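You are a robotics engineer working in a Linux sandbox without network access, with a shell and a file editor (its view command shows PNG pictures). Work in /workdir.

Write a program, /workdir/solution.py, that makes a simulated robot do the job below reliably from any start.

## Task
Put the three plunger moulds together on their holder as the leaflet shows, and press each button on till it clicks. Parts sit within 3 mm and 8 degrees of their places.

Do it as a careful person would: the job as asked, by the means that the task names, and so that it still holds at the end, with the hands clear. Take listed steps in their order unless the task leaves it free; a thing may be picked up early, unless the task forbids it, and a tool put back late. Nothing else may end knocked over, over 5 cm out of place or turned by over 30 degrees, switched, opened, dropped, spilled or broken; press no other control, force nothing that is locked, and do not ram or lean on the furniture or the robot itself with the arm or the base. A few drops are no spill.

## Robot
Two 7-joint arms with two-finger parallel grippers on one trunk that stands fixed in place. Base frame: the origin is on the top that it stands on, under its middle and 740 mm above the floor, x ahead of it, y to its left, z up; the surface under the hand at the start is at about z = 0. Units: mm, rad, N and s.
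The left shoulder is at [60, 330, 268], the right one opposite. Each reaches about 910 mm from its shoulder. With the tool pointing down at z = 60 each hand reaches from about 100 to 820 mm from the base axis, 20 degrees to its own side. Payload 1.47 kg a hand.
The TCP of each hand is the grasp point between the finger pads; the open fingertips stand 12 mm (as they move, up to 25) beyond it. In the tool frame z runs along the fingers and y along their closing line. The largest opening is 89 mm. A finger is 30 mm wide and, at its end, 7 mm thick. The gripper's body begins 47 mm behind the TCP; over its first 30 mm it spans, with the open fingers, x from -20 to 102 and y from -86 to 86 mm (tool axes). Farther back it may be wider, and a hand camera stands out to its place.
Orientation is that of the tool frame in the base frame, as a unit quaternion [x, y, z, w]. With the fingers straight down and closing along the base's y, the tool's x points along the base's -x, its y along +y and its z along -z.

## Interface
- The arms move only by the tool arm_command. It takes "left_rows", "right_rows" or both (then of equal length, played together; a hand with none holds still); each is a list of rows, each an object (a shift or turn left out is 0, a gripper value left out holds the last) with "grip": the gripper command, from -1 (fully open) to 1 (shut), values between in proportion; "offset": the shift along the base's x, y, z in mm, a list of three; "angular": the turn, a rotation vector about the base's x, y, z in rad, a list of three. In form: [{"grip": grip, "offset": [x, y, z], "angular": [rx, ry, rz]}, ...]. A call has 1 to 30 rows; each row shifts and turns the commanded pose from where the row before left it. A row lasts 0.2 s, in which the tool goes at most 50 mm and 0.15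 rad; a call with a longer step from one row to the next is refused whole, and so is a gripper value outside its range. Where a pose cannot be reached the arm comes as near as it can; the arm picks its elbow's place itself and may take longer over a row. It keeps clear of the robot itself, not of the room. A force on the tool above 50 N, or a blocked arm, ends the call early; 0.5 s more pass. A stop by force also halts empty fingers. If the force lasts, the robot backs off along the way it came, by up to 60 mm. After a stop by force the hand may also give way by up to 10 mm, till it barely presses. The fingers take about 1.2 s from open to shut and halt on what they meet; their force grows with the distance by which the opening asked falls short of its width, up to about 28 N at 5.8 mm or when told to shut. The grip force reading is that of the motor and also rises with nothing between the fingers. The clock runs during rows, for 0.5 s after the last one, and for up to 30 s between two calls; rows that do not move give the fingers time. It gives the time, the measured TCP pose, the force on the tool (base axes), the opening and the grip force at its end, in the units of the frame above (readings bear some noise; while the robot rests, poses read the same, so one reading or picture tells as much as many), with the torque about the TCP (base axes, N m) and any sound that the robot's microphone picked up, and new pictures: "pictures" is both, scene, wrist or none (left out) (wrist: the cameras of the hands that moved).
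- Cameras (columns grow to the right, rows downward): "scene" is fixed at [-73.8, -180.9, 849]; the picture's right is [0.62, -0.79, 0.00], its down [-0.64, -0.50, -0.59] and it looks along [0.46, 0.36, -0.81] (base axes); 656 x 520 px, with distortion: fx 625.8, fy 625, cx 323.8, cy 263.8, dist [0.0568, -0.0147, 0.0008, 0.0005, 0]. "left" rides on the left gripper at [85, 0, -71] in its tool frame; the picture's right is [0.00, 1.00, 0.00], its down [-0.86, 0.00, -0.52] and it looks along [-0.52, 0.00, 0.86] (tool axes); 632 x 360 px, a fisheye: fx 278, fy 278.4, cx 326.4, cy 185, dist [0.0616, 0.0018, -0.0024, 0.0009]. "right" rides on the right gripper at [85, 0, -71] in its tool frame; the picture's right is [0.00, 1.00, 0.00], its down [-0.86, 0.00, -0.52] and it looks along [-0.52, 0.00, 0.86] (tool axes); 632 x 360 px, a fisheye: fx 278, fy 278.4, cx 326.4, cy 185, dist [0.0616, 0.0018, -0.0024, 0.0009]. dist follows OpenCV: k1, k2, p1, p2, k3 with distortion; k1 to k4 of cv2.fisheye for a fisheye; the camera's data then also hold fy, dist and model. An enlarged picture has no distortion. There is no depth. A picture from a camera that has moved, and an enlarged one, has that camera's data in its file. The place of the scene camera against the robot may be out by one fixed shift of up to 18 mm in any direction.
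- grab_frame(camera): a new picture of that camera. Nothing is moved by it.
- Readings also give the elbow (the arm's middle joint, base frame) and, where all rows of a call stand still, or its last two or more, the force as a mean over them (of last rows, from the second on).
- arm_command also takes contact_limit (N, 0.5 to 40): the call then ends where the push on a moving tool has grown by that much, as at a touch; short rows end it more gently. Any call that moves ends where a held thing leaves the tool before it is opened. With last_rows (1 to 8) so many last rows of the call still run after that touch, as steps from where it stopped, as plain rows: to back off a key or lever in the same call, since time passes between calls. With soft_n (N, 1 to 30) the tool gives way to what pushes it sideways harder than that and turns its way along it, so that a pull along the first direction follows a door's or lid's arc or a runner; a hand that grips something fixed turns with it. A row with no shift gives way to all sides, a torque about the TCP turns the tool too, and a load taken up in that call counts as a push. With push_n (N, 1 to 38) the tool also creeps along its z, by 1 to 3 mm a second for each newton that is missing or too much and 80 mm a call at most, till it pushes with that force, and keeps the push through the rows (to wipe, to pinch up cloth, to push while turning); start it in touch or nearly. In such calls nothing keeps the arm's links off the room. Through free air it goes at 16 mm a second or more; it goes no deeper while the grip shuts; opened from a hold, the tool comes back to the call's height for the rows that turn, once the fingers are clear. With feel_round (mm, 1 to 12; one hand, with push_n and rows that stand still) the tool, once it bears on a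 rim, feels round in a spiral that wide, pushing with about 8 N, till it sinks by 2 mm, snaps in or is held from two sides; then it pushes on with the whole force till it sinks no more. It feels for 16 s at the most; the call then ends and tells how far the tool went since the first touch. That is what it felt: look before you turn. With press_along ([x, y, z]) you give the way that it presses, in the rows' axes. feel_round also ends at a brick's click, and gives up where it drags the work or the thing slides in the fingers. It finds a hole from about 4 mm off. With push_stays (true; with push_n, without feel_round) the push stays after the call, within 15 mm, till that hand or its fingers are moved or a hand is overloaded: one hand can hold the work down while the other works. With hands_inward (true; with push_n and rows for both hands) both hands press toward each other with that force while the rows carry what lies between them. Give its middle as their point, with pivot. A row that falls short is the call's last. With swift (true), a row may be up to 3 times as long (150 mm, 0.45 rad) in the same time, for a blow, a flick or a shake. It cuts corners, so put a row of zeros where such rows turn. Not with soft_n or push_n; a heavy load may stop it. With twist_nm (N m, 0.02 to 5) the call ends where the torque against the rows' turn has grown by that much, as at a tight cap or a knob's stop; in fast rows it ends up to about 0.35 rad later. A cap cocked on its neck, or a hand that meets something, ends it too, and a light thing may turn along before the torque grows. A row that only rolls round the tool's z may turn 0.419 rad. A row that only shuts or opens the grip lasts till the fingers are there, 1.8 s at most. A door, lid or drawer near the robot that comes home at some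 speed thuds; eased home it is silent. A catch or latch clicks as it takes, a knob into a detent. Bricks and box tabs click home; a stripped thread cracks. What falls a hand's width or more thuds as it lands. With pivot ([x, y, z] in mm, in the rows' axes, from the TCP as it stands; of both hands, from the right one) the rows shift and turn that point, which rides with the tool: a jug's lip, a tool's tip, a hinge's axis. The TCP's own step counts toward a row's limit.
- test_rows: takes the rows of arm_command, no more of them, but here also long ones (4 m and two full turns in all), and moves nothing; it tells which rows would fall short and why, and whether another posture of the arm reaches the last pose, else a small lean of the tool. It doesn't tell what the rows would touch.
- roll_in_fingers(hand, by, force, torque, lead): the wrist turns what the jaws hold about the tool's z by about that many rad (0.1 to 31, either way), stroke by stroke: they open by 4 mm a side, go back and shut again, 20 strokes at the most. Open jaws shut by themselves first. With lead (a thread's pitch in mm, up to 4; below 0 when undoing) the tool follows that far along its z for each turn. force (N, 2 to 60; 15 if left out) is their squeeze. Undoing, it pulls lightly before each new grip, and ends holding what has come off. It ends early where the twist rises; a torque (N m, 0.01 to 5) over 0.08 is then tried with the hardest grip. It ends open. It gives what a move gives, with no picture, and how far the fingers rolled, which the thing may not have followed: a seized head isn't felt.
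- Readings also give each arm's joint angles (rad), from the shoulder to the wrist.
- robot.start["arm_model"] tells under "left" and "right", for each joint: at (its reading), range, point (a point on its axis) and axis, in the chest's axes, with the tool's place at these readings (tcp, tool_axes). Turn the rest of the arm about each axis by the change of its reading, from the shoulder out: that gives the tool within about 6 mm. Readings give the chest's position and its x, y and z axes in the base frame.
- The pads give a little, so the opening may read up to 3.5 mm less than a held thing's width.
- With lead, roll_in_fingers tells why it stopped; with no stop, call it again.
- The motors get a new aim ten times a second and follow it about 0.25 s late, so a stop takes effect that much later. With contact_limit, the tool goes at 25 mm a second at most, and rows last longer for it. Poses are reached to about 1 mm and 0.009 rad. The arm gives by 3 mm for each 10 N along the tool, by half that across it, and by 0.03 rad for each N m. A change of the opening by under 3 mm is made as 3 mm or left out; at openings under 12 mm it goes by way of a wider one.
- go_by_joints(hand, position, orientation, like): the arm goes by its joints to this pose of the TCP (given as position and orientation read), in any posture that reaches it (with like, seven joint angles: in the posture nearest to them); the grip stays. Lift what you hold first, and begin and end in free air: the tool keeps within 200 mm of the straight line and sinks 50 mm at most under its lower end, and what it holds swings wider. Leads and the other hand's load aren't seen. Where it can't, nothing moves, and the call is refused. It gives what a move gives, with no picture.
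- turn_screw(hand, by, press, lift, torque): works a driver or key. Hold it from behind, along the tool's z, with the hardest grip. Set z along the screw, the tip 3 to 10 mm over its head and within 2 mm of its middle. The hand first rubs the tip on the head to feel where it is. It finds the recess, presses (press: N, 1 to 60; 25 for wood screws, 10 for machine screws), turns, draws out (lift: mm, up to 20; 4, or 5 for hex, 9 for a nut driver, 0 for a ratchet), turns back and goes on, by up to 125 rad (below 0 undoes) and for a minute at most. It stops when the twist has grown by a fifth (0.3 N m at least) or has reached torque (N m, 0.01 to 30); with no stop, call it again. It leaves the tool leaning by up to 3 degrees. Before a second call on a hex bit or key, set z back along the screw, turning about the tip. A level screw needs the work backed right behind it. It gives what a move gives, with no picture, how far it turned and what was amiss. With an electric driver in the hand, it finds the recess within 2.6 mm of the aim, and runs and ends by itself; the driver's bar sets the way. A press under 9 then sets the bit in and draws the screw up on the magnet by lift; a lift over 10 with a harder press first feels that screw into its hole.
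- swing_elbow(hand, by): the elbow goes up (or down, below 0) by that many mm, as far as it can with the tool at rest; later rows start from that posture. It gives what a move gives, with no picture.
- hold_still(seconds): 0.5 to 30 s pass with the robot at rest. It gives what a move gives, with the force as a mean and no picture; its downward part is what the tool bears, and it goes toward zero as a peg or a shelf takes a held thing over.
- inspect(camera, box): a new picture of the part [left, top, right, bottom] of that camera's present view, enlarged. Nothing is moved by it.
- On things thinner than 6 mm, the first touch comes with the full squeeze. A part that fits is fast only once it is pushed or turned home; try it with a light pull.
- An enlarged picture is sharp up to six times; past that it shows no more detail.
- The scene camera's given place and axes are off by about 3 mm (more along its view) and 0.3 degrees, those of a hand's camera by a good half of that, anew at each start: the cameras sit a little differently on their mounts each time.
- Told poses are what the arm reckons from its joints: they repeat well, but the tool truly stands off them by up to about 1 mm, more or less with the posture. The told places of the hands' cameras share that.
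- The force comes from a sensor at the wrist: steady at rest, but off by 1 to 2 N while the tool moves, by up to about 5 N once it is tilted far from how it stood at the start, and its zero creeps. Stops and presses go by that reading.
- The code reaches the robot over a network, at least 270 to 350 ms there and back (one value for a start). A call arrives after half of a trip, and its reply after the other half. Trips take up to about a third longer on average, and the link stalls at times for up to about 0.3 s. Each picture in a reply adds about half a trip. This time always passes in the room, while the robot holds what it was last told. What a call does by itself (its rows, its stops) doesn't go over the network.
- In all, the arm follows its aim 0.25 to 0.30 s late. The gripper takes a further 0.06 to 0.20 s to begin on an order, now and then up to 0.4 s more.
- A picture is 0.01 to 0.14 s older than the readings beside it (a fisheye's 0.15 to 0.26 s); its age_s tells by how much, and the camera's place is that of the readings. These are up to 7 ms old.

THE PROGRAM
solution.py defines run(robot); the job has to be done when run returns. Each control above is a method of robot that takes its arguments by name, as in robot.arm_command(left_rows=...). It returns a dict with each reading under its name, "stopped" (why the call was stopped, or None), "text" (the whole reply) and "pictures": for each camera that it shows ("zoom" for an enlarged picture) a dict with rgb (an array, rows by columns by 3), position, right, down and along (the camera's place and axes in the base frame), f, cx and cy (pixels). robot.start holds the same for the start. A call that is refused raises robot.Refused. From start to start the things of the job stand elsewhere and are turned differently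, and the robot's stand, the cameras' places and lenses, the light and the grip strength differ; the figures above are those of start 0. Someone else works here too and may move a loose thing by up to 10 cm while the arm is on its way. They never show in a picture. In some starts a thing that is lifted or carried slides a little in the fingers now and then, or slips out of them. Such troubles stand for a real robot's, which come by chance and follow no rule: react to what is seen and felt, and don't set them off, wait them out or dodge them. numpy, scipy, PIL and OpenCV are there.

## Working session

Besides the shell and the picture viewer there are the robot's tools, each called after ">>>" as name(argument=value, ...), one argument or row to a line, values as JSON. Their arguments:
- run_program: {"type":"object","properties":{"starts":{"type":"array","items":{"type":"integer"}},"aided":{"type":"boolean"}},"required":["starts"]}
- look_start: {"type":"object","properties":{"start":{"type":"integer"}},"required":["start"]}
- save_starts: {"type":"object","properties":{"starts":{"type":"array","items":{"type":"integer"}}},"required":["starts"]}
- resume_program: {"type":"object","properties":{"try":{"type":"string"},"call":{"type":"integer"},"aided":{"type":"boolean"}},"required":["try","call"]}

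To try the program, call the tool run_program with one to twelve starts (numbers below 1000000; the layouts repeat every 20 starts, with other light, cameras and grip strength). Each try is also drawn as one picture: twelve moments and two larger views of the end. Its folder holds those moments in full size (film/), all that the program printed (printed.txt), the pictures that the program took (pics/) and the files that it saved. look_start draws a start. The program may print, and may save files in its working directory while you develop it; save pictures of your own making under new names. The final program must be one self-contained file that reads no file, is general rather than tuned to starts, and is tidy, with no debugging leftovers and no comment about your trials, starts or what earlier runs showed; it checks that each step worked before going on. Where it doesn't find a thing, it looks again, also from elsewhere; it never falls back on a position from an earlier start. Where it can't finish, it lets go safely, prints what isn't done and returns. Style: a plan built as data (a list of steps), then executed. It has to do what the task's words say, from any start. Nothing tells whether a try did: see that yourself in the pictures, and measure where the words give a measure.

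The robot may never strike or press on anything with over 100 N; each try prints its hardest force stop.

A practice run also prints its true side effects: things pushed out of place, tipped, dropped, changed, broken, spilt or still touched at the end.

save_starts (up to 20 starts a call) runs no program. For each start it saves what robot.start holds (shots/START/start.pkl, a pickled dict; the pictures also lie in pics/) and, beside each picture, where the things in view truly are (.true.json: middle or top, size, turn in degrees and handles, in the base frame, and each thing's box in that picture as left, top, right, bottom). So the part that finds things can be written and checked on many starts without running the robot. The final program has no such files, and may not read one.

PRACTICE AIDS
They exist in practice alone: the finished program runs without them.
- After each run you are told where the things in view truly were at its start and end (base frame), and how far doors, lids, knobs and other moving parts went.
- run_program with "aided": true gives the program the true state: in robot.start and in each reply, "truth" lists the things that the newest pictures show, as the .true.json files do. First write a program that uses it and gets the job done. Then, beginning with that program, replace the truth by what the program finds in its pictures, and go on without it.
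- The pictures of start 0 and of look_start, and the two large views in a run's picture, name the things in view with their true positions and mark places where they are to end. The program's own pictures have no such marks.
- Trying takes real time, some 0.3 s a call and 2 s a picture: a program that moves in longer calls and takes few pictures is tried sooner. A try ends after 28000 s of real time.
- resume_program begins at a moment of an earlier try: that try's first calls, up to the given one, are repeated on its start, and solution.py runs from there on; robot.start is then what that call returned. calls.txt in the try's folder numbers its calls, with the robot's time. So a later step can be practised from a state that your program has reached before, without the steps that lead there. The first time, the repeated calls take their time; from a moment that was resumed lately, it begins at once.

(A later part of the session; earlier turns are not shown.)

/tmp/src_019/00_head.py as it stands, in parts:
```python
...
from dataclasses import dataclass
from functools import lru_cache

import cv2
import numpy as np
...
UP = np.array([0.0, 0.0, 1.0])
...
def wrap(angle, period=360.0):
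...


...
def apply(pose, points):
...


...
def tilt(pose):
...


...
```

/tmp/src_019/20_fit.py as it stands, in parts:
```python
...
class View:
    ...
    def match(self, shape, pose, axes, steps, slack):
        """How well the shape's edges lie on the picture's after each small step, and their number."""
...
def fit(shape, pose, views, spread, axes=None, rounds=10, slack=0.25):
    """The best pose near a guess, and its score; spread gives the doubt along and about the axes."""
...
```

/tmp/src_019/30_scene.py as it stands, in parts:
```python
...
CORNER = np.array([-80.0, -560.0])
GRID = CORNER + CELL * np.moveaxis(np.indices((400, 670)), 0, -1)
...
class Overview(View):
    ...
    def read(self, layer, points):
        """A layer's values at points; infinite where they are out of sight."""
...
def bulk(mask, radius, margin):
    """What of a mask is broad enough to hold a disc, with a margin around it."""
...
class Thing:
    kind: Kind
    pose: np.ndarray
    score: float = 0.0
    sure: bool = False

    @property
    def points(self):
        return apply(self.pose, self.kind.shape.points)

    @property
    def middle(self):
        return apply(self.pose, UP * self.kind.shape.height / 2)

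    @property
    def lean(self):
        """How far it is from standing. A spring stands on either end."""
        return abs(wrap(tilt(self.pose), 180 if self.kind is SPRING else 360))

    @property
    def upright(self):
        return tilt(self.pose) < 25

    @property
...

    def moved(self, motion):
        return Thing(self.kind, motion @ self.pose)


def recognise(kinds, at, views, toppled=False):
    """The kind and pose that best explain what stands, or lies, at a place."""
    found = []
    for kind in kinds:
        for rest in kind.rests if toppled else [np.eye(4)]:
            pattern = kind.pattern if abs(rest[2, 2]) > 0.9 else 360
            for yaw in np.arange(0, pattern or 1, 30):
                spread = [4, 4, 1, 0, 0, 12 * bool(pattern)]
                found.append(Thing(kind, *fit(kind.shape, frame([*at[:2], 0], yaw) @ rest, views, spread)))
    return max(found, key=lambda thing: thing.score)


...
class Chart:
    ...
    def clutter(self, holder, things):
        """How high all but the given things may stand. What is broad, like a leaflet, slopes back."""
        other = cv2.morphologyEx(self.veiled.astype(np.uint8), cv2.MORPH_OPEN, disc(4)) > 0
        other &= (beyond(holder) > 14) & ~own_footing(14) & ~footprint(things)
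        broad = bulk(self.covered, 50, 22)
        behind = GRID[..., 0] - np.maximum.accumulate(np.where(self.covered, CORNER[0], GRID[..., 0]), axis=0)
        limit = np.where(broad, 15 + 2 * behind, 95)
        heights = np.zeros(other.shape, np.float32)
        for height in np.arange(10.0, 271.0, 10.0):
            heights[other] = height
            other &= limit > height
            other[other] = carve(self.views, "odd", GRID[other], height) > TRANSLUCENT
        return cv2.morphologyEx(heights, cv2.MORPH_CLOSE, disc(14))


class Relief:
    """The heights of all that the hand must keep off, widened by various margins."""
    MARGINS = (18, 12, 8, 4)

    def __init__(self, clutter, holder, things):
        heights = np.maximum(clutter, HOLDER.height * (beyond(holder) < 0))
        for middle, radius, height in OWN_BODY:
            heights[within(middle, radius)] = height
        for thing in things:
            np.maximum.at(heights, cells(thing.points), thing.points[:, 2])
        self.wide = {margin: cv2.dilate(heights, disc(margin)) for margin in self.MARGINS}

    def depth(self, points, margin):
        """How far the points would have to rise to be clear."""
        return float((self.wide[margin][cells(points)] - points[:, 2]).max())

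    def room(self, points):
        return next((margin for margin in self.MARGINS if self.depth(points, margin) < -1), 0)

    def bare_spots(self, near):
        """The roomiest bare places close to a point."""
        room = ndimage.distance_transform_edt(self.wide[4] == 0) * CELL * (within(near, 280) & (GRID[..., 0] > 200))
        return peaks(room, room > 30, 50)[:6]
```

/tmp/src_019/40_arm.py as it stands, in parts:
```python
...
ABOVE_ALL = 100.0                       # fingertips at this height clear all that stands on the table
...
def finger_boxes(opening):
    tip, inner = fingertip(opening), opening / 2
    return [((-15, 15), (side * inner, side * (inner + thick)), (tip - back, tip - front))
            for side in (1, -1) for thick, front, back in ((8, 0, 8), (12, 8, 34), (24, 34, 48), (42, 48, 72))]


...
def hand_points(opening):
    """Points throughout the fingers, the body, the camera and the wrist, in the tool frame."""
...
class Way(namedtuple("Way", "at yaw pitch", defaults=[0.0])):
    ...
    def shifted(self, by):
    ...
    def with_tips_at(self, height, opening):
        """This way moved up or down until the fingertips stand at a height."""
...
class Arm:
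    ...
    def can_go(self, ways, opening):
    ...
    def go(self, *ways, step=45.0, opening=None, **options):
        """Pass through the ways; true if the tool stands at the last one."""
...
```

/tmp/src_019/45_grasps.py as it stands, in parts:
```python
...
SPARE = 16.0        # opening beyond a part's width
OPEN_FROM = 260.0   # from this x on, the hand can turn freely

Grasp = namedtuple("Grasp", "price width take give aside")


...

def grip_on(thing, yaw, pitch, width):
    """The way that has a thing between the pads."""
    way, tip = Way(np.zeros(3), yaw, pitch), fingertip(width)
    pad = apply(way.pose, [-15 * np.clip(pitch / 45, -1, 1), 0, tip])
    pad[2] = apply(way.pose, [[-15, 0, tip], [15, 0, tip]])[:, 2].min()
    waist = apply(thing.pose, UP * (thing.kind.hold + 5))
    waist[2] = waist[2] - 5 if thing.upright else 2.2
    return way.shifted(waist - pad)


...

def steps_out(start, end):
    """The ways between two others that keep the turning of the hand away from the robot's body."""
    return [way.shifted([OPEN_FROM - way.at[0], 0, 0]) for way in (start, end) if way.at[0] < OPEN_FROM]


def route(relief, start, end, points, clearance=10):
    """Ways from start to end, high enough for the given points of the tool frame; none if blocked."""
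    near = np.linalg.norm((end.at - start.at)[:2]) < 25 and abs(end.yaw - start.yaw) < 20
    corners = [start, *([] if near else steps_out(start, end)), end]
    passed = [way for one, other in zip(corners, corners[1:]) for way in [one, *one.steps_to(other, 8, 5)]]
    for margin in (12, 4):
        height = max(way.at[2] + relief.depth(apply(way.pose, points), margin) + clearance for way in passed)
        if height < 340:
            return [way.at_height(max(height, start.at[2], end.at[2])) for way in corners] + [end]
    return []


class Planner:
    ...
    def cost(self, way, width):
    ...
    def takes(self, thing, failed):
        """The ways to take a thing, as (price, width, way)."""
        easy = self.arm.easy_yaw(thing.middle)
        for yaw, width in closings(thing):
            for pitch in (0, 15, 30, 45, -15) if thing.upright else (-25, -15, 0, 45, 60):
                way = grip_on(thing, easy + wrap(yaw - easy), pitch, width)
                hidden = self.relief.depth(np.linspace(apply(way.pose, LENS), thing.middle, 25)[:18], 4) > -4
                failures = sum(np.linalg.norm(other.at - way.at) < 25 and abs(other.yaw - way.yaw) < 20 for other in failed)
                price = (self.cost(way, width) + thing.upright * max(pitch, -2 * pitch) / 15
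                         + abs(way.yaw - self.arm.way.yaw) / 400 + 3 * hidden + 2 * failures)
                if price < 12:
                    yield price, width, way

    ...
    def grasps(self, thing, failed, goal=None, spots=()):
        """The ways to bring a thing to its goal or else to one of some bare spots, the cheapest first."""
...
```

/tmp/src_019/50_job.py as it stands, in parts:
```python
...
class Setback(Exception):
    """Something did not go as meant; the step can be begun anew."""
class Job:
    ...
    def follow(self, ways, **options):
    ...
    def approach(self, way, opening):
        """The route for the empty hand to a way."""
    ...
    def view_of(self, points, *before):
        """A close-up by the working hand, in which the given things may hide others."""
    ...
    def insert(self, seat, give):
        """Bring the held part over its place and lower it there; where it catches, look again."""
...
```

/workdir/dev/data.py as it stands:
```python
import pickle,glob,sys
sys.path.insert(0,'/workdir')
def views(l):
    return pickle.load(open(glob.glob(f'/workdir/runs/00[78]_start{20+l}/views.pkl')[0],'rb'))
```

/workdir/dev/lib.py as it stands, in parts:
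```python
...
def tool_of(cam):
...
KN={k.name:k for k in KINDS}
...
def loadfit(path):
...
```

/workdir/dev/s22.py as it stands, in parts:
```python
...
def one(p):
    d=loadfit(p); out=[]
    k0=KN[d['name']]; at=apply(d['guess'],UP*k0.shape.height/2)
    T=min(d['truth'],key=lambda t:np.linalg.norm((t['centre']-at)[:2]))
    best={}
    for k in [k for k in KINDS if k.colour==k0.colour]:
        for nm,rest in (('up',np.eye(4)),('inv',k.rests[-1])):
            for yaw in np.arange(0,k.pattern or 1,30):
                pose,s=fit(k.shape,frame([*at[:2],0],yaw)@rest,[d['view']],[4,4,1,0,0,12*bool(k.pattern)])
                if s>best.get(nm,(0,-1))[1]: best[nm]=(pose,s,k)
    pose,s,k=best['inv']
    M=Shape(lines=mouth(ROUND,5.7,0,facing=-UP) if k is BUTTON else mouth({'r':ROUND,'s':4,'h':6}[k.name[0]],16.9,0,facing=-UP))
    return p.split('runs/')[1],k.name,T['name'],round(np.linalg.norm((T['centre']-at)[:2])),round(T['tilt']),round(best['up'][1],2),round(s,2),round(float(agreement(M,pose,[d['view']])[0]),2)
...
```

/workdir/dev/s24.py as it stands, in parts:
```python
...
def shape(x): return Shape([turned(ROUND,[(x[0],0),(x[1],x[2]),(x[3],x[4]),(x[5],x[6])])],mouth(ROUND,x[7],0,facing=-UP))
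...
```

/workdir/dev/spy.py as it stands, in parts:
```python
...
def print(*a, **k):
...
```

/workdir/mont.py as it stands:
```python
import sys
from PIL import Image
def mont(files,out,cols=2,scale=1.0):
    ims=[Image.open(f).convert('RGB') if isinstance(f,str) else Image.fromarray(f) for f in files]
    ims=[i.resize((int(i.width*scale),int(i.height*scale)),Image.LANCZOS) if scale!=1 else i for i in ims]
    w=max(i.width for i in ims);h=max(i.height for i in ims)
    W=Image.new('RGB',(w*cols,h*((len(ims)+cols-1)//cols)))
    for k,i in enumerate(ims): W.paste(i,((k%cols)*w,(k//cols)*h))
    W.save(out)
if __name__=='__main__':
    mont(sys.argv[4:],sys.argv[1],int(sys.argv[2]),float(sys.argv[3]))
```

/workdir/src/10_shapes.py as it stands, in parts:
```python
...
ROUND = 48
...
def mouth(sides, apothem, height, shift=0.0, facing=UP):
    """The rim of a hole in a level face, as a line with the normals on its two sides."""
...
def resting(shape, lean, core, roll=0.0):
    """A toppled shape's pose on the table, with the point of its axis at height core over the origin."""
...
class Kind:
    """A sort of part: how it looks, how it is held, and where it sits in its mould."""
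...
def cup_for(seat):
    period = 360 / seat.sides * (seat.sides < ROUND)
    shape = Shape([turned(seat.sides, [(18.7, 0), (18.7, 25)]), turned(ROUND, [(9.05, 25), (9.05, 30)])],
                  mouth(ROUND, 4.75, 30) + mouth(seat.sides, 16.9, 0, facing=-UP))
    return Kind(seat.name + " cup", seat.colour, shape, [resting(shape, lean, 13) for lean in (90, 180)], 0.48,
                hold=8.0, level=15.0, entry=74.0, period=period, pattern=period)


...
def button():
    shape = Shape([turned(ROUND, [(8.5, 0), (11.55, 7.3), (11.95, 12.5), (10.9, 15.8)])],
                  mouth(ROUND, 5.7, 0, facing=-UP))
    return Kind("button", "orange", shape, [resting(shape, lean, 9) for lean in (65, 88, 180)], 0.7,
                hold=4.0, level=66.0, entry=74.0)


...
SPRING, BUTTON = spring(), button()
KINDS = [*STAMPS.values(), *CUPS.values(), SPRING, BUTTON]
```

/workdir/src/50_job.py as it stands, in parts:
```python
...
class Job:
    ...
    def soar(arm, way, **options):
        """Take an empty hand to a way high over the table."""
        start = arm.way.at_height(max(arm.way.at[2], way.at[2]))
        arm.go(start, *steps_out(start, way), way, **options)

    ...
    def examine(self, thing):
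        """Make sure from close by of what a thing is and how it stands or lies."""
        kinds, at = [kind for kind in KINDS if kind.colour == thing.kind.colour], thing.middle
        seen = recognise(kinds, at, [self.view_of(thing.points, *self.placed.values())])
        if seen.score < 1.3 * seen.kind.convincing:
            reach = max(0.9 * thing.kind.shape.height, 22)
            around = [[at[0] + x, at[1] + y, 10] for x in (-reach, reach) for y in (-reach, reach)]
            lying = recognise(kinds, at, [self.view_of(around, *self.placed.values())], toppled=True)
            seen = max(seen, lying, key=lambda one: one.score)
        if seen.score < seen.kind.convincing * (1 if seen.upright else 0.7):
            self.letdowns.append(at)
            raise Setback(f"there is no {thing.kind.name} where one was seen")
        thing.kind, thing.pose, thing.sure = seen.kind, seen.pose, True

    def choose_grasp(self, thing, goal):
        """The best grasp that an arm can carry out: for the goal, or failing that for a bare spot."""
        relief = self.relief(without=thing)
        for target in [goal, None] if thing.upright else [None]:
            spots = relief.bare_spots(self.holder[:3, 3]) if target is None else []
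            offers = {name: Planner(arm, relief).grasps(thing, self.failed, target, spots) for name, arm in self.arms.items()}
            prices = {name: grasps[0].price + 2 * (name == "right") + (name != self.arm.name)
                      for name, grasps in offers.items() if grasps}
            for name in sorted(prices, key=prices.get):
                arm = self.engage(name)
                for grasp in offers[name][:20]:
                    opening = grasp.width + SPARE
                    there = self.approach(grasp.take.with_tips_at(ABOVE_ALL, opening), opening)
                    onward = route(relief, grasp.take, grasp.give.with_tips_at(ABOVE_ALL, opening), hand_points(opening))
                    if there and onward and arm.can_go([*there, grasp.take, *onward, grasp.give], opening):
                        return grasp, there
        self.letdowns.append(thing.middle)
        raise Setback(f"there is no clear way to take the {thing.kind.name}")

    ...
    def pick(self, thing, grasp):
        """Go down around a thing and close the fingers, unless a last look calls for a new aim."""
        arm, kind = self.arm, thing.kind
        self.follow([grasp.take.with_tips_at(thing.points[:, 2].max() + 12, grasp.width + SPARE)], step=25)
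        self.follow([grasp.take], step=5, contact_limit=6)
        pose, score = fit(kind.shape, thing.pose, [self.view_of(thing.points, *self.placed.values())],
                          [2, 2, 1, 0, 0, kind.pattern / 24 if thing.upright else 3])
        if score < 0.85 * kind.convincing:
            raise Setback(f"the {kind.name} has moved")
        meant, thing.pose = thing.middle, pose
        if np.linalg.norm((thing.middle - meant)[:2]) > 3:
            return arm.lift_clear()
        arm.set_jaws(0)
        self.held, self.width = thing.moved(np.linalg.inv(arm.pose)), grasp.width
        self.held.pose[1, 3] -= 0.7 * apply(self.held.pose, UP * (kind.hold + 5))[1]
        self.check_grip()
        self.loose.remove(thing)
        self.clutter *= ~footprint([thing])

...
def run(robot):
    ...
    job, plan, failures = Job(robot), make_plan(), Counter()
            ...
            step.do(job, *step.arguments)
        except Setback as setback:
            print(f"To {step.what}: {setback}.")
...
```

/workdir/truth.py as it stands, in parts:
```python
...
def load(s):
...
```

```bash
cd /workdir/dev; cat > s25.py <<'E'
from lib import *
import re
from multiprocessing import Pool
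cv2.setNumThreads(1)
def one(a):
    p,q=a
    d=loadfit(p); k0=KN[d['name']]; at=apply(d['guess'],UP*k0.shape.height/2)
    T=min(d['truth'],key=lambda t:np.linalg.norm((t['centre']-at)[:2]))
    kinds=[k for k in KINDS if k.colour==k0.colour]
    u=recognise(kinds,at,[d['view']]); l=recognise(kinds,at,[loadfit(q)['view'] if q else d['view']],toppled=True)
    return p.split('runs/')[1],u.kind.name if 'stamp' not in u.kind.name else 'stamp',T['name'],round(np.linalg.norm((T['centre']-at)[:2])),round(T['tilt']),round(u.score,2),round(l.score,2),round(tilt(l.pose)),round(np.linalg.norm(l.middle-T['centre']))
P=[]
for r in sorted(glob.glob('/workdir/runs/01[89]_*')):
    L=open(r+'/log.txt').read().split('\n')
    for i,l in enumerate(L):
        m=re.match(r'\s+fit(\d+) examine  ',l)
        if m:
            n=re.match(r'\s+fit(\d+) examine \{',L[i+1])
            P.append((f'{r}/fit{m[1]}.pkl',n and f'{r}/fit{n[1]}.pkl'))
res=Pool(2).map(one,P); pickle.dump(res,open('/tmp/s25.pkl','wb'))
for name in ('stamp','spring','round cup','square cup','hexagon cup','button'):
    R=[r for r in res if r[1]==name]; U=[r for r in R if r[3]<12 and (r[4]<5 or name=='spring' and r[4]>175) and name.split()[-1] in r[2]]
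    a=np.array([r[5:7] for r in U]); print(name,len(U),'up',np.percentile(a[:,0],[0,10,50]),'max lying',a[:,1].max(),'max ratio',np.sort(a[:,1]/a[:,0])[-3:])
    print('  lying:',' '.join('t%d:%.2f/%.2f(t%d,e%d)'%r[4:] for r in R if r not in U and r[3]<30 and name.split()[-1] in r[2]))
    print('  none:',' '.join('%s:%.2f/%.2f(t%d)'%(r[2].split()[-1],*r[5:8]) for r in R if r not in U and not(r[3]<30 and name.split()[-1] in r[2])))
E
time python s25.py
```

```text
Still running in the background as job /tmp/bash_jobs.1000/0c16486b8393 (pid 7046).
```

```bash
cat /tmp/bash_jobs.1000/0c16486b8393/stdout /tmp/bash_jobs.1000/0c16486b8393/stderr
```

```text
stamp 102 up [0.49 0.58 0.67] max lying 0.32 max ratio [0.45 0.47 0.52]
  lying: t102:0.13/0.69(t102,e1) t102:0.08/0.62(t102,e1) t102:0.06/0.61(t102,e1) t102:0.09/0.66(t102,e1) t102:0.10/0.65(t102,e0) t102:0.19/0.70(t102,e1) t102:0.13/0.59(t102,e0) t102:0.08/0.63(t102,e1) t102:0.20/0.69(t102,e1)
  none: 
spring 73 up [0.47 0.5  0.52] max lying 0.33 max ratio [0.63 0.64 0.65]
  lying: t90:0.11/0.46(t90,e5) t90:0.07/0.44(t90,e5) t90:0.23/0.37(t90,e2) t90:0.09/0.45(t90,e4) t90:0.06/0.44(t90,e5) t90:0.12/0.31(t90,e2) t90:0.10/0.45(t90,e5) t90:0.22/0.36(t90,e1) t90:0.27/0.37(t90,e1) t90:0.22/0.40(t90,e1) t90:0.16/0.40(t90,e1) t90:0.21/0.40(t90,e1) t90:0.15/0.35(t90,e2) t90:0.11/0.47(t90,e2)
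  none: button:0.13/0.23(t90) button:0.31/0.22(t90) button:0.26/0.23(t90) button:0.10/0.08(t90) button:0.11/0.07(t90) button:0.31/0.22(t90) button:0.32/0.22(t90)
round cup 29 up [0.75 0.77 0.9 ] max lying 0.61 max ratio [0.71 0.71 0.76]
  lying: t90:0.19/0.90(t90,e1) t90:0.18/0.90(t90,e2) t90:0.23/0.87(t90,e2)
  none: die:0.27/0.47(t180) die:0.27/0.47(t180) die:0.27/0.42(t180) die:0.43/0.37(t180)
square cup 26 up [0.75 0.8  0.88] max lying 0.63 max ratio [0.69 0.69 0.7 ]
  lying: t90:0.24/0.82(t90,e0) t169:0.37/0.61(t180,e3) t169:0.37/0.61(t180,e3) t169:0.41/0.64(t180,e5) t169:0.37/0.61(t180,e3) t180:0.59/0.89(t180,e0) t180:0.63/0.94(t180,e1) t180:0.62/0.90(t180,e1) t180:0.61/0.92(t180,e1) t180:0.61/0.92(t180,e1) t180:0.64/0.95(t180,e1) t179:0.62/0.90(t180,e1)
  none: 
hexagon cup 22 up [0.73 0.78 0.88] max lying 0.65 max ratio [0.7  0.71 0.73]
  lying: 
  none: 
button 56 up [0.98 1.05 1.11] max lying 0.96 max ratio [0.84 0.85 0.85]
  lying: t180:0.92/0.91(t180,e1) t180:0.89/0.87(t180,e1) t66:0.50/0.95(t65,e1) t66:0.85/1.04(t65,e2) t180:0.87/0.88(t180,e1) t180:0.91/0.93(t180,e3) t180:0.92/0.95(t180,e2) t180:0.91/0.91(t180,e2) t180:0.91/0.92(t180,e2) t180:0.92/0.94(t180,e2) t180:0.89/0.89(t180,e2) t180:0.92/0.92(t180,e3)
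  none: 

real	11m31.990s
user	22m54.134s
sys	0m2.429s
```

```bash
cd /workdir/dev; cat > s26.py <<'E'
from lib import *
from multiprocessing import Pool
from collections import defaultdict
cv2.setNumThreads(1)
def one(p):
    d=pickle.load(open(p,'rb'))
    if d['who'].startswith('recognise') or not any(w in d['name'] for w in('cup','holder','button')): return None
    d=loadfit(p); pose,s=fit(d['shape'],d['guess'],[d['view']],d['spread'],d['axes'],rounds=14)
    mid=apply(pose,UP*d['shape'].height/2); T=[t for t in d['truth'] if d['name'].split()[-1] in t['name']]
    e=min((np.linalg.norm(t['centre']-mid) for t in T),default=99)
    return d['name'],d['who'].split('<')[0],s,np.linalg.norm((pose-d['pose'])[:2,3]),e,p[14:]
res=[r for r in Pool(2).map(one,sorted(glob.glob('/workdir/runs/018_*/fit*.pkl'))) if r]
G=defaultdict(list)
for r in res: G[r[:2]].append(r[2:])
for k,v in sorted(G.items()):
    v.sort(); print(k,len(v),'lowest',' '.join('%.2f(e%.0f)'%(x[0],x[2]) for x in v[:4]),'median %.2f'%v[len(v)//2][0],'shift max %.2f'%max(x[1] for x in v if x[0]>.4))
E
time python s26.py
```

```text
('button', 'check_place') 56 lowest 0.14(e155) 0.93(e2) 1.03(e2) 1.05(e3) median 1.12 shift max 2.11
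('button', 'pick') 37 lowest 0.20(e60) 1.12(e2) 1.16(e1) 1.17(e2) median 1.27 shift max 1.58
('button', 'sight_held') 36 lowest 0.09(e67) 0.96(e2) 1.00(e2) 1.00(e3) median 1.12 shift max 2.24
('hexagon cup', 'check_place') 23 lowest 0.74(e2) 0.75(e2) 0.75(e2) 0.76(e2) median 0.82 shift max 0.04
('hexagon cup', 'pick') 12 lowest 0.67(e1) 0.74(e2) 0.74(e1) 0.74(e1) median 0.80 shift max 0.05
('hexagon cup', 'sight_goal') 23 lowest 0.77(e1) 0.78(e1) 0.79(e3) 0.79(e1) median 0.88 shift max 0.02
('hexagon cup', 'sight_held') 12 lowest 0.62(e1) 0.67(e1) 0.67(e0) 0.67(e1) median 0.73 shift max 0.06
('holder', 'sight_goal') 36 lowest 0.50(e99) 0.50(e99) 0.52(e99) 0.53(e99) median 0.59 shift max 1.34
('round cup', 'check_place') 16 lowest 0.78(e2) 0.81(e1) 0.82(e2) 0.83(e1) median 0.99 shift max 0.03
('round cup', 'pick') 13 lowest 0.06(e75) 0.80(e1) 0.80(e1) 0.81(e1) median 0.86 shift max 0.04
('round cup', 'sight_goal') 24 lowest 0.69(e1) 0.73(e2) 0.86(e1) 0.87(e1) median 0.92 shift max 0.06
('round cup', 'sight_held') 12 lowest 0.80(e1) 0.80(e1) 0.81(e1) 0.82(e1) median 0.85 shift max 0.08
('square cup', 'check_place') 15 lowest 0.64(e1) 0.74(e1) 0.76(e1) 0.81(e2) median 0.82 shift max 0.13
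('square cup', 'pick') 13 lowest 0.78(e1) 0.78(e0) 0.80(e1) 0.80(e1) median 0.84 shift max 0.03
('square cup', 'sight_goal') 24 lowest 0.55(e2) 0.60(e1) 0.63(e1) 0.64(e1) median 0.71 shift max 0.05
('square cup', 'sight_held') 13 lowest 0.70(e1) 0.74(e1) 0.74(e1) 0.75(e0) median 0.80 shift max 0.06
real	0m35.607s
user	1m8.566s
sys	0m1.625s
```

```bash
cd /workdir/dev; cat > s27.py <<'E'
from lib import *
from multiprocessing import Pool
from collections import defaultdict
cv2.setNumThreads(1)
def one(p):
    d=pickle.load(open(p,'rb'))
    if d['who'].startswith('recognise') : return None
    d=loadfit(p); pose,s=fit(d['shape'],d['guess'],[d['view']],d['spread'],d['axes'],rounds=14)
    if s<.4: return None
    T=tool_of(d['cam']); out=[]
    for q in (d['pose'],pose):
        if d['name']=='holder':
            H=np.array([min((293,343),key=lambda x:abs(x-q[0,3])),min((40,90,140,340),key=lambda y:abs(y-q[1,3])),0]); off=min((-76,0,76),key=lambda o:abs(H[1]+o-d['axes'][1,3]))
            e=apply(q,[off,0,15])-(H+[0,off,15])
        else:
            mid=apply(q,UP*d['shape'].height/2); e=min((mid-t['centre'] for t in d['truth'] if d['name'].split()[-1] in t['name']),key=np.linalg.norm)
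        out.append(np.r_[T[:3,:3].T@e,tilt(q)])
    return d['name'].split()[-1],d['who'].split('<')[0],np.array(out),p.split('/')[-2]
res=[r for r in Pool(2).map(one,sorted(glob.glob('/workdir/runs/018_*/fit*.pkl'))) if r]
G=defaultdict(list)
for r in res: G[r[:2]].append(r[2])
for k,v in sorted(G.items()):
    v=np.array(v); print(k,len(v),'old',v[:,0].mean(0),v[:,0].std(0),'new',v[:,1].mean(0),v[:,1].std(0))
E
time python s27.py
```

```text
('button', 'check_place') 55 old [1.63 0.1  0.65 0.57] [0.86 0.81 0.71 0.16] new [0.11 0.08 2.4  0.37] [0.85 0.8  0.75 0.23]
('button', 'pick') 36 old [0.9  0.07 0.88 0.  ] [0.6  0.63 0.62 0.  ] new [-0.38  0.07  1.99  0.  ] [0.59 0.62 0.64 0.  ]
('button', 'sight_held') 35 old [1.04 0.1  0.9  0.35] [0.68 0.68 0.77 0.17] new [-0.86  0.1   2.59  0.51] [0.63 0.67 0.8  0.25]
('cup', 'check_place') 54 old [0.17 0.31 0.86 0.18] [0.77 0.54 0.63 0.09] new [0.17 0.31 0.86 0.18] [0.77 0.54 0.63 0.1 ]
('cup', 'pick') 37 old [ 0.18 -0.03  0.48  0.  ] [0.81 0.58 0.68 0.  ] new [ 0.17 -0.03  0.5   0.  ] [0.81 0.58 0.68 0.  ]
('cup', 'sight_goal') 71 old [0.27 0.15 0.88 0.  ] [0.66 0.64 0.58 0.  ] new [0.27 0.15 0.88 0.  ] [0.65 0.64 0.57 0.  ]
('cup', 'sight_held') 37 old [0.26 0.13 0.52 0.24] [0.78 0.42 0.63 0.12] new [0.23 0.12 0.55 0.25] [0.78 0.42 0.63 0.12]
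('holder', 'sight_goal') 36 old [0.16 0.02 1.1  0.  ] [0.82 0.76 0.83 0.  ] new [ 0.3 -0.   0.8  0. ] [0.76 0.72 0.77 0.  ]
('spring', 'check_place') 65 old [0.67 0.56 0.33 1.45] [0.85 0.82 0.85 0.68] new [0.65 0.56 0.24 1.63] [0.8  0.83 0.84 0.76]
('spring', 'pick') 42 old [ 0.64  0.34  0.18 10.71] [ 0.88  0.68  0.57 29.15] new [ 0.68  0.36  0.15 10.71] [ 0.85  0.66  0.56 29.15]
('spring', 'sight_held') 36 old [0.1  0.17 0.59 1.64] [0.82 0.51 0.89 1.35] new [0.23 0.17 0.51 1.72] [0.88 0.52 0.97 1.31]
('stamp', 'check_place') 41 old [0.79 0.21 0.18 0.36] [0.83 0.77 0.62 0.15] new [0.79 0.21 0.17 0.36] [0.83 0.77 0.62 0.15]
('stamp', 'pick') 36 old [0.32 0.17 0.72 0.  ] [0.71 0.68 0.58 0.  ] new [0.32 0.17 0.73 0.  ] [0.71 0.68 0.58 0.  ]
('stamp', 'sight_goal') 35 old [0.48 0.05 0.43 0.  ] [0.9  0.54 0.53 0.  ] new [0.48 0.05 0.43 0.  ] [0.9  0.54 0.52 0.  ]
('stamp', 'sight_held') 36 old [ 0.76  0.13 -0.04  0.61] [0.87 0.65 0.68 0.26] new [ 0.76  0.13 -0.03  0.61] [0.87 0.65 0.68 0.26]
real	1m23.447s
user	2m42.781s
sys	0m2.927s
```

```bash
cd /workdir; python - <<'E'
import sys; sys.path.insert(0,'/tmp'); from sub import sub
sub('src/10_shapes.py','''[(8.5, 0), (11.55, 7.3), (11.95, 12.5), (10.9, 15.8)])],
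                  mouth(ROUND, 5.7, 0, facing=-UP))''','''[(8.4, 0), (11.35, 7.2), (11.8, 12.3), (10.75, 15.8)])],
                  mouth(ROUND, 5.6, 0, facing=-UP))''')
E
cd dev; sed -i "s/if d\['who'\].startswith('recognise') : return None/if d['who'].startswith('recognise') or d['name']!='button': return None/" s27.py; python s27.py; sed -i 's/mouth(ROUND,5.7/mouth(ROUND,5.6/' s22.py; python s22.py | grep button | cut -c1-110
```

```text
('button', 'check_place') 55 old [1.63 0.1  0.65 0.57] [0.86 0.81 0.71 0.16] new [0.91 0.09 1.29 0.64] [0.87 0.81 0.75 0.18]
('button', 'pick') 36 old [0.9  0.07 0.88 0.  ] [0.6  0.63 0.62 0.  ] new [0.33 0.07 1.24 0.  ] [0.61 0.63 0.65 0.  ]
('button', 'sight_held') 35 old [1.04 0.1  0.9  0.35] [0.68 0.68 0.77 0.17] new [-0.11  0.09  1.8   0.83] [0.67 0.67 0.81 0.3 ]
button 56 min [ 0.98  0.4  -0.11] max [1.24 0.88 0.79] min gap 0.2899999999999999
    ('019_start89/fit083.pkl', 'button', 'mould button', 1, 180, 0.96, 0.88, 0.73)
    ('019_start89/fit096.pkl', 'button', 'mould button', 2, 180, 0.91, 0.85, 0.68)
    ('019_start89/fit103.pkl', 'button', 'mould button', 3, 66, 0.49, 0.28, 0.27)
    ('019_start98/fit084.pkl', 'button', 'mould button', 1, 66, 0.85, 0.5, -0.0)
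    ('019_start99/fit080.pkl', 'button', 'mould button', 2, 180, 0.9, 0.91, 0.99)
    ('019_start99/fit093.pkl', 'button', 'mould button', 2, 180, 0.94, 0.88, 0.76)
    ('019_start99/fit106.pkl', 'button', 'mould button', 2, 180, 0.95, 0.9, 0.81)
    ('019_start99/fit119.pkl', 'button', 'mould button', 2, 180, 0.94, 0.91, 0.91)
    ('019_start99/fit132.pkl', 'button', 'mould button', 2, 180, 0.94, 0.88, 0.77)
    ('019_start99/fit145.pkl', 'button', 'mould button', 2, 180, 0.94, 0.91, 0.82)
    ('019_start99/fit152.pkl', 'button', 'mould button', 2, 180, 0.92, 0.92, 0.96)
    ('019_start99/fit165.pkl', 'button', 'mould button', 2, 180, 0.95, 0.87, 0.76)
```

```bash
cd /workdir; grep -l "left the tool\|leaves the tool\|slipped\|no longer" runs/*/log.txt runs/*/printed.txt 2>/dev/null | head -30; grep -h -o "stopped[^.]*\." runs/01[1-9]*/log.txt | sed 's/[0-9.]\+/N/g' | sort | uniq -c | sort -rn | head; grep -n "thud" runs/01[1-8]*/log.txt | cut -c1-230
```

```text
runs/013_start52/log.txt
runs/015_start59/log.txt
runs/018_start81/log.txt
runs/018_start87/log.txt
runs/005_start0/printed.txt
      1 stopped in row N (right hand): the force on the tool changed by as much as was asked; the commanded pose now lies on the row's line, as far along as the tool gotN
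      1 stopped in row N (left hand): the force on the tool changed by as much as was asked; the commanded pose now lies on the row's line, as far along as the tool gotN
runs/018_start85/log.txt:253:#212 t359 soar<look_around<survey l [410.2 359.6 229.1] F [-0.5 -1.1 -0.2] w 88.8 0.1 E [  0 271 552]  {'heard': 'thud, thud'} heard: thud, thud
```

```bash
cd /workdir; for r in 013_start52 015_start59 018_start81 018_start87; do echo "## $r"; grep -B3 -A2 -m1 "left the tool\|leaves the tool\|slipped\|no longer" runs/$r/log.txt | cut -c1-210; done; echo; grep -h "^PRINT" runs/01[1-8]*/log.txt | sed 's/^PRINT To [^:]*: //; s/round\|square\|hexagon//g' | sort | uniq -c | sort -rn | cut -c1-150| head -30
```

```text
## 013_start52
#79 t134 pick<fetch<mount l [240.9   8.   31.2] F [ 0.  -0.1 -0.3] w 53.5 0.1   
   fit017 pick round cup [240.9   7.4  -0.8   0.    0. ] moved [-0.3  0.6  0.2  0. ] s0.88 err [-0.1  0.4 -0.8] yaw 7.0 round mould cup
#81 t136 set_jaws<pick<fetch l [241.    8.1  31.3] F [ 0.  -0.2 -0.2] w 36.4 28.3   
#82 t138 carry<place<mount l [249.2  17.  115.4] F [-0.2 -0.4 -0.4] w 0.0 21.7 stopped in row 5 (left hand): the held thing left the tool; the commanded pose is now the measured one  
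PRINT To put the round cup over its stamp: the round cup slipped out of the fingers.
#83 t140 set_jaws<recover<carry_out l [249.4  17.1 115.5] F [-0.1 -0.3 -0.3] w 16.1 0.0   
## 015_start59
#147 t243 pick<fetch<mount l [475.5  22.4  31.4] F [-0.3  0.1 -0.1] w 29.1 0.1   
   fit037 pick spring [475.2  22.5  -0.5 140.3   0. ] moved [-0.7 -0.2 -0.6 -6. ] s0.58 err [-1.8  0.5 -0.6] yaw -11.7 mould spring
#149 t246 set_jaws<pick<fetch l [475.6  22.5  31.4] F [-0.2  0.2 -0.3] w 14.3 27.5   
#150 t248 carry<place<mount l [354.2  83.9 115. ] F [ 0.2  0.2 -0.3] w 0.0 21.3 stopped in row 10 (left hand): the held thing left the tool; the commanded pose is now the measured one  
PRINT To put a spring on the square mould: the spring slipped out of the fingers.
#151 t250 set_jaws<recover<carry_out l [354.4  84.3 115. ] F [-0.1  0.3 -0.1] w 16.1 0.0   
## 018_start81
#151 t275 follow<pick<fetch l [204.1  71.7  31.2] F [0.  0.2 0.2] w 29.5 0.1 E [314 482 294]   
   fit033 pick spring [ 203.6   72.1   -0.3 -178.6    0. ] moved [-0.1  0.2 -0.2  1.3] s0.58 err [-1.4 -1.9 -0.3] yaw 0.4 mould spring
#153 t278 set_jaws<pick<fetch l [204.   71.7  31.4] F [0.  0.1 0.1] w 14.0 27.8 E [314 482 294]   
#154 t281 follow<carry<insert l [325.4 184.4 121.7] F [ 0.  -0.1  0. ] w 0.0 23.0 E [216 583 274] stopped in row 13 (left hand): the held thing left the tool; the commanded pose is now the measured one  
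PRINT To put a spring on the round mould: the spring slipped out of the fingers.
#155 t283 set_jaws<release<let_go l [325.4 184.4 121.7] F [-0.1  0.   0.1] w 12.0 0.0 E [215 583 274]   
## 018_start87
#107 t176 follow<pick<fetch l [ 243.3 -141.6   31.7] F [0.2 0.6 0.9] w 53.1 0.0 E [236 220 481]   
   fit022 pick square cup [ 243.4 -141.8   -0.3   13.9    0. ] moved [-0.   0.6 -0.2 -0.1] s0.75 err [-0.6  0.2 -0.3] yaw -0.1 square mould cup
#109 t179 set_jaws<pick<fetch l [ 243.3 -141.6   31.7] F [0.2 0.5 1.1] w 37.3 25.0 E [236 220 481]   
#110 t181 follow<carry<insert l [ 277.9 -101.1  121.1] F [-0.1  0.6  0.9] w 0.0 18.7 E [196 278 526] stopped in row 8 (left hand): the held thing left the tool; the commanded pose is now the measured one  
PRINT To put the square cup over its stamp: the square cup slipped out of the fingers.
#111 t183 set_jaws<release<let_go l [ 278.  -101.1  121.1] F [0.  0.4 1.1] w 12.0 0.1 E [197 278 526]   

     31 PRINT All three moulds are together.
     12 the spring has moved.
      8 no button is to be seen.
      5 there is no clear way to take the  cup.
      5 the way was blocked.
      3 there is no spring where one was seen.
      3 no  stamp is to be seen.
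      2 there is no clear way to take the spring.
      2 the spring slipped out of the fingers.
      2 the fingers met something beside the button.
      2 the fingers met something beside the  cup.
      2 the button has moved.
      2 the  cup slipped out of the fingers.
      2 PRINT Not done: put the  cup over its stamp; put the  cup over its stamp; put the  cup over its stamp; put a spring on the  mould; put a sprin
      2 PRINT Not done: put a spring on the  mould; put a button on the  mould; press the  mould's button till it clicks; put a button on the  mould; 
      1 there is no  cup where one was seen.
      1 the spring had to be set down anew first.
      1 the spring does not sit right.
      1 the button lies badly in the fingers.
      1 the button does not sit right.
      1 the  cup has moved.
      1 PRINT Not done: set the  stamp in its seat; put the  cup over its stamp; put the  cup over its stamp; put the  cup over its stamp; put a sprin
      1 PRINT Not done: put a button on the  mould; press the  mould's button till it clicks.
```

```bash
cd /workdir; python dev/rep2.py 019 | cut -c1-330
```

```text
## 019_start89 
  stamp 7/11 
  cup 3/10 
  spring 9/14 [spr 124,93,7 t90] #279 spring ANEW. 
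  button 6/20 [but 356,-112,8 t180] #449 button catches on its way in. [but 366,-129,8 t180] #494 button ANEW. [but 399,56,11 t66] #534 button ANEW. #585 All three moulds are together.
## 019_start90 
  stamp 3/21 
  cup 9/19 
  spring 16/21 [spr 317,11,20 t0] #279 no spring is to be seen. #307 no clear way to take spring. #333 no spring is to be seen.+ #387 no spring. #414 no spring is to be seen.+ #468 no spring. #498 Not done: put a spring on hexagon mould; p
## 019_start91 
  stamp 7/14 [sta 247,-20,10 t102] #75 round stamp ANEW. 
  cup 11/14 #185 no clear way to take round cup.++++++ #376 Not done: put round cup over its stamp; pu
## 019_start92 
  stamp 12/15 [sta 427,-5,10 t102] #93 square stamp ANEW. 
  cup 9/12 
  spring 8/10 [spr 169,199,7 t90] #335 spring ANEW. [spr 414,-177,10 t180] #388 button has moved. [spr 344,-35,55 t180] 
  button 6/11 #519 All three moulds are together.
## 019_start93 
  stamp 3/7 
  cup 9/18 [cup 344,-122,19 t90] #190 square cup ANEW. #279 spring has moved. 
  spring 2/6 [spr 416,87,7 t90] #400 no clear way to take spring. #429 no spring. #459 no clear way to take spring.+ #518 no spring.+ #576 no clear way to take spring.+ #628 Not done: put a spring on hexagon mould; p
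## 019_start94 
  stamp 3/13 [sta 62,129,10 t102] #75 round stamp ANEW. [sta 196,-48,10 t102] #113 round stamp ANEW. 
  cup 2/14 #317 spring has moved. 
  spring 12/14 [spr 201,229,7 t90] #419 spring ANEW. #462 no clear way to take spring.++++++ 
  button 10/12 #744 no clear way to take button.+++++++ #949 Not done: put a button on hexagon mould; p
## 019_start95 
  stamp 7/11 
  cup 20/30 [cup 294,52,16 t169] #170 no clear way to take square cup.++++++ #362 Not done: put square cup over its stamp; p
## 019_start96 
  stamp 4/8 
  cup 4/9 
  spring 7/13 #276 no clear way to take spring.+++ #384 no spring. #411 no clear way to take spring.++ #494 Not done: put a spring on hexagon mould; p
## 019_start97 
  stamp 11/15 [sta 280,106,10 t102] #86 stopped in row 9 (left hand): force on too #111 no clear way to take square stamp. #149 square stamp ANEW. 
  cup 14/18 [cup 155,-49,15 t180] #284 square cup catches on its way in. [cup 202,-171,15 t180] #341 square cup catches on its way in. [cup 449,-26,15 t180] #398 square cup catches on its way in.+ [cup 201,-172,15 t180] #514 square cup catches on its way in.++ [cup 203,-171,15 t180] #662 Not done: put square cup over its stamp; 
## 019_start98 
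  stamp 5/10 
  cup 7/11 
  spring 8/12 [spr 257,157,7 t90] #334 spring ANEW. 
  button 10/12 [but 406,72,11 t66] #475 button ANEW. #525 All three moulds are together.
## 019_start99 
  stamp 8/15 
  cup 3/12 
  spring 11/13 #268 spring catches on its way in. 
  button 3/11 [but 321,269,8 t180] #443 button catches on its way in. [but 201,-95,8 t180] #501 button catches on its way in. [but 203,-94,8 t180] #559 button catches on its way in. [but 200,-97,8 t180] #617 button catches on its way in. [but 202,-94,8 t180] #675 button catches on its way in. [but 202,-93,8 t180] #714 button has
## 019_start100 
  stamp 3/9 [sta 326,409,10 t102] #59 no clear way to take round stamp. #97 round stamp ANEW. [sta 200,145,10 t102] #137 round stamp ANEW. #217 round cup has moved. 
  cup 17/20 [cup 93,-114,19 t90] #294 round cup ANEW. [cup 207,-83,19 t90] #322 no clear way to take round cup. #360 stopped in row 7 (right hand): force on to #395 round cup has moved. #428 no clear way to take round cup. #471 round cup ANEW. #498 Not done: put round cup over its stamp; pu
```

```bash
cd /workdir; python - <<'E'
import sys; sys.path.insert(0,'/tmp'); from sub import sub
sub('src/10_shapes.py','''[(8.4, 0), (11.35, 7.2), (11.8, 12.3), (10.75, 15.8)]''','''[(8.35, 0), (11.3, 7.2), (11.75, 12.25), (10.7, 15.7)]''')
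sub('src/10_shapes.py','''    return Kind(seat.name + " cup", seat.colour, shape, [resting(shape, lean, 13) for lean in (90, 180)], 0.48,
                hold=8.0, level=15.0, entry=74.0, period=period, pattern=period)''','''    return Kind(seat.name + " cup", seat.colour, shape, [resting(shape, lean, 13) for lean in (90, 180)],
                0.48 if period else 0.56, hold=8.0, level=15.0, entry=74.0, period=period, pattern=period)''')
sub('src/30_scene.py','''    def moved(self, motion):''','''    @property
    def convincing(self):
        """A spring shows less plainly on its side."""
        return self.score > self.kind.convincing * (0.7 if self.kind is SPRING and not self.upright else 1)

    def merit(self):
        """Its score, raised if it is upside down: by its outline alone that would pass for upright."""
        return self.score * (1.2 if tilt(self.pose) > 150 else 1)

    def moved(self, motion):''')
sub('src/30_scene.py','''    return max(found, key=lambda thing: thing.score)''','''    return max(found, key=Thing.merit)''')
sub('src/30_scene.py','''        behind = GRID[..., 0] - np.maximum.accumulate(np.where(self.covered, CORNER[0], GRID[..., 0]), axis=0)
        limit = np.where(broad, 15 + 2 * behind, 95)''','''        foot = np.maximum.accumulate(np.where(bulk(self.covered, 18, 2), CORNER[0], GRID[..., 0]), axis=0)
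        limit = np.where(broad, 15 + 1.5 * (GRID[..., 0] - foot), 95)''')
sub('src/30_scene.py','MARGINS = (18, 12, 8, 4)','MARGINS = (18, 12, 8, 4, 2)')
sub('src/40_arm.py','(42, 48, 72)','(42, 48, 88)')
sub('src/45_grasps.py','''
Grasp = namedtuple''','''UPRIGHT_GRIPS = [(0, 0), (0, -9), (0, 9), (15, -5), (30, -10), (45, -15), (-15, 5)]     # pitch, place along the pad
TOPPLED_GRIPS = UPRIGHT_GRIPS + [(-25, 8), (60, -15)]

Grasp = namedtuple''')
sub('src/45_grasps.py','''def grip_on(thing, yaw, pitch, width):''','''def grip_on(thing, yaw, pitch, along, width):''')
sub('src/45_grasps.py','''[-15 * np.clip(pitch / 45, -1, 1), 0, tip]''','''[along, 0, tip]''')
sub('src/45_grasps.py','''def steps_out(start, end):
    """The ways between two others that keep the turning of the hand away from the robot's body."""
    return [way.shifted([OPEN_FROM - way.at[0], 0, 0]) for way in (start, end) if way.at[0] < OPEN_FROM]
''','''def steps_out(way):
    """The ways from one to where the hand can turn freely: away from the robot's body, and nearly upright."""
    ways = [way]
    if way.at[0] < OPEN_FROM:
        ways.append(way.shifted([OPEN_FROM - way.at[0], 0, 0]))
    if way.pitch > 35:
        ways.append(ways[-1]._replace(pitch=15.0))
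    return ways
''')
sub('src/45_grasps.py','''    corners = [start, *([] if near else steps_out(start, end)), end]''','''    corners = [start, end] if near else steps_out(start) + steps_out(end)[::-1]''')
sub('src/45_grasps.py','''    for margin in (12, 4):
        height''','''    for margin in (12, 4, 2):
        height''')
sub('src/45_grasps.py','''            for pitch in (0, 15, 30, 45, -15) if thing.upright else (-25, -15, 0, 45, 60):
                way = grip_on(thing, easy + wrap(yaw - easy), pitch, width)''','''            for pitch, along in UPRIGHT_GRIPS if thing.upright else TOPPLED_GRIPS:
                way = grip_on(thing, easy + wrap(yaw - easy), pitch, along, width)''')
sub('src/45_grasps.py','''                price = (self.cost(way, width) + thing.upright * max(pitch, -2 * pitch) / 15
''','''                price = (self.cost(way, width) + thing.upright * (max(pitch, -2 * pitch) / 20 + abs(along) / 9)
''')
sub('src/50_job.py','''        arm.go(start, *steps_out(start, way), way, **options)''','''        arm.go(*steps_out(start), *steps_out(way)[::-1], **options)''')
sub('src/50_job.py','''        if seen.score < 1.3 * seen.kind.convincing:''','''        if seen.score < 1.5 * seen.kind.convincing:''')
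sub('src/50_job.py','''            seen = max(seen, lying, key=lambda one: one.score)
        if seen.score < seen.kind.convincing * (1 if seen.upright else 0.7):''','''            seen = max(seen, lying, key=Thing.merit)
        if not seen.convincing:''')
sub('src/50_job.py','''                for grasp in offers[name][:20]:
                    opening = grasp.width + SPARE
                    there = self.approach(grasp.take.with_tips_at(ABOVE_ALL, opening), opening)
                    onward = route(relief, grasp.take, grasp.give.with_tips_at(ABOVE_ALL, opening), hand_points(opening))
                    if there and onward and arm.can_go([*there, grasp.take, *onward, grasp.give], opening):
                        return grasp, there
''','''                for grasp, there, onward in islice(self.routed(offers[name], relief), 24):
                    if arm.can_go([*there, grasp.take, *onward, grasp.give], grasp.width + SPARE):
                        return grasp, there
''')
sub('src/50_job.py','''    def choose_grasp(self''','''    def routed(self, grasps, relief):
        """Those of some grasps that have a clear route to the thing and on from there, with these routes."""
        for grasp in grasps[:150]:
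            opening = grasp.width + SPARE
            there = self.approach(grasp.take.with_tips_at(ABOVE_ALL, opening), opening)
            onward = route(relief, grasp.take, grasp.give.with_tips_at(ABOVE_ALL, opening), hand_points(opening))
            if there and onward:
                yield grasp, there, onward

    def choose_grasp(self''')
sub('src/00_head.py','''from functools import lru_cache
''','''from functools import lru_cache
from itertools import islice
''')
sub('src/50_job.py','''        self.follow([grasp.take], step=5, contact_limit=6)
        pose, score = fit(kind.shape, thing.pose, [self.view_of(thing.points, *self.placed.values())],
                          [2, 2, 1, 0, 0, kind.pattern / 24 if thing.upright else 3])
        if score < 0.85 * kind.convincing:
            raise Setback(f"the {kind.name} has moved")
        meant, thing.pose = thing.middle, pose
''','''        arm.go(grasp.take, step=5, contact_limit=6)
        if np.linalg.norm(arm.pose[:3, 3] - grasp.take.at) > 4:
            raise Setback(f"the fingers did not get down around the {kind.name}")
        meant, view = thing.middle, self.view_of(thing.points, *self.placed.values())
        spread = [2, 2, 1, 0, 0, kind.pattern / 24 if thing.upright else 3]
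        thing.pose, thing.score = fit(kind.shape, thing.pose, [view], spread)
        if not thing.convincing:
            raise Setback(f"the {kind.name} has moved")
''')
sub('src/50_job.py','''        except Setback as setback:''','''        except (Setback, robot.Refused) as setback:''')
E
grep -h "pick .* s0\.[0-5]" runs/01[89]*/log.txt | awk '{for(i=1;i<=NF;i++) if($i ~ /^s[01]\./) s=$i; print $3,$4,s}' | sed 's/\[.* s/s/' | sort | awk '{k=$1" "($2=="cup"||$2=="stamp"?$2:""); a[k]=a[k]" "$NF} END{for(k in a) print k, substr(a[k],1,150)}'; grep -B4 -A3 -m1 "force on the tool" runs/019_start97/log.txt | cut -c1-200;  grep -B4 -A3 -m1 "force on the tool" runs/019_start100/log.txt | cut -c1-200
```

```text
hexagon stamp  s0.53 s0.54 s0.58 s0.58 s0.59 s0.59
spring   s0.00 s0.02 s0.02 s0.04 s0.49 s0.50 s0.51 s0.51 s0.51 s0.52 s0.52 s0.52 s0.52 s0.52 s0.52 s0.53 s0.53 s0.53 s0.54 s0.54 s0.55 s0.55 s0.55 s0.55 s0.55
button   s0.00 s0.20 s0.25
round cup  s0.07 s0.14 s0.31
square stamp  s0.54 s0.55 s0.56 s0.56 s0.57 s0.57 s0.57 s0.57 s0.58 s0.58 s0.58 s0.59 s0.59 s0.59
round stamp  s0.54 s0.57 s0.57 s0.58 s0.59
#83 test ok
   grasp left price 7.0 w 8.0 (yaw -90 pitch -15) (yaw -171 pitch 70) ASIDE cpu 15
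#84 t154 follow<fetch<mount l [279.6 110.8 128.3] F [ 0.3  0.3 -0.1] w 23.7 0.1 E [ 37 459 535]   
#85 t156 follow<pick<fetch l [279.9 110.9  71.1] F [0.2 0.  0.3] w 23.7 0.1 E [ 75 410 553]   
#86 t159 follow<pick<fetch l [279.5 110.2  33.7] F [-0.1  0.3  0.2] w 23.7 0.1 E [134 400 547] stopped in row 9 (left hand): the force on the tool changed by as much as was asked; the commanded pose n
PRINT To set the square stamp in its seat: stopped in row 9 (left hand): the force on the tool changed by as much as was asked; the commanded pose now lies on the row's line, as far along as the tool 
#87 t161 lift_clear<let_go<run l [279.  110.6 128.6] F [0.4 0.  0. ] w 23.7 0.0 E [ 83 510 503]   
#88 t164 soar<look_around<survey l [359.  311.  230.9] F [0.3 0.5 0. ] w 89.0 0.1 E [ 14 559 451]   
#357 test ok
   grasp right price 2.7 w 37.4 (yaw -75 pitch 0) (yaw -42 pitch -0)  cpu 54
#358 t650 follow<fetch<mount r [ 341.1 -256.6  121.9] F [-0.1 -0.1  0.4] w 53.6 0.0 E [  22 -488  518]   
#359 t652 follow<pick<fetch r [ 341.5 -256.4   61.1] F [-0.6  0.2  0.3] w 53.6 0.1 E [  63 -442  543]   
#360 t654 follow<pick<fetch r [ 341.9 -255.9   39.7] F [-0.2 -0.5  0.2] w 53.6 0.1 E [  82 -418  551] stopped in row 7 (right hand): the force on the tool changed by as much as was asked; the commande
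PRINT To put the round cup over its stamp: stopped in row 7 (right hand): the force on the tool changed by as much as was asked; the commanded pose now lies on the row's line, as far along as the tool
#361 t656 lift_clear<let_go<run r [ 341.3 -256.9  122.7] F [-0.3 -0.2 -0.1] w 53.6 0.0 E [  25 -491  516]   
#362 t661 soar<park<engage r [ 469.  -460.   340.4] F [-0.1 -0.1  0.2] w 53.6 0.1 E [  49 -388  560]   
```

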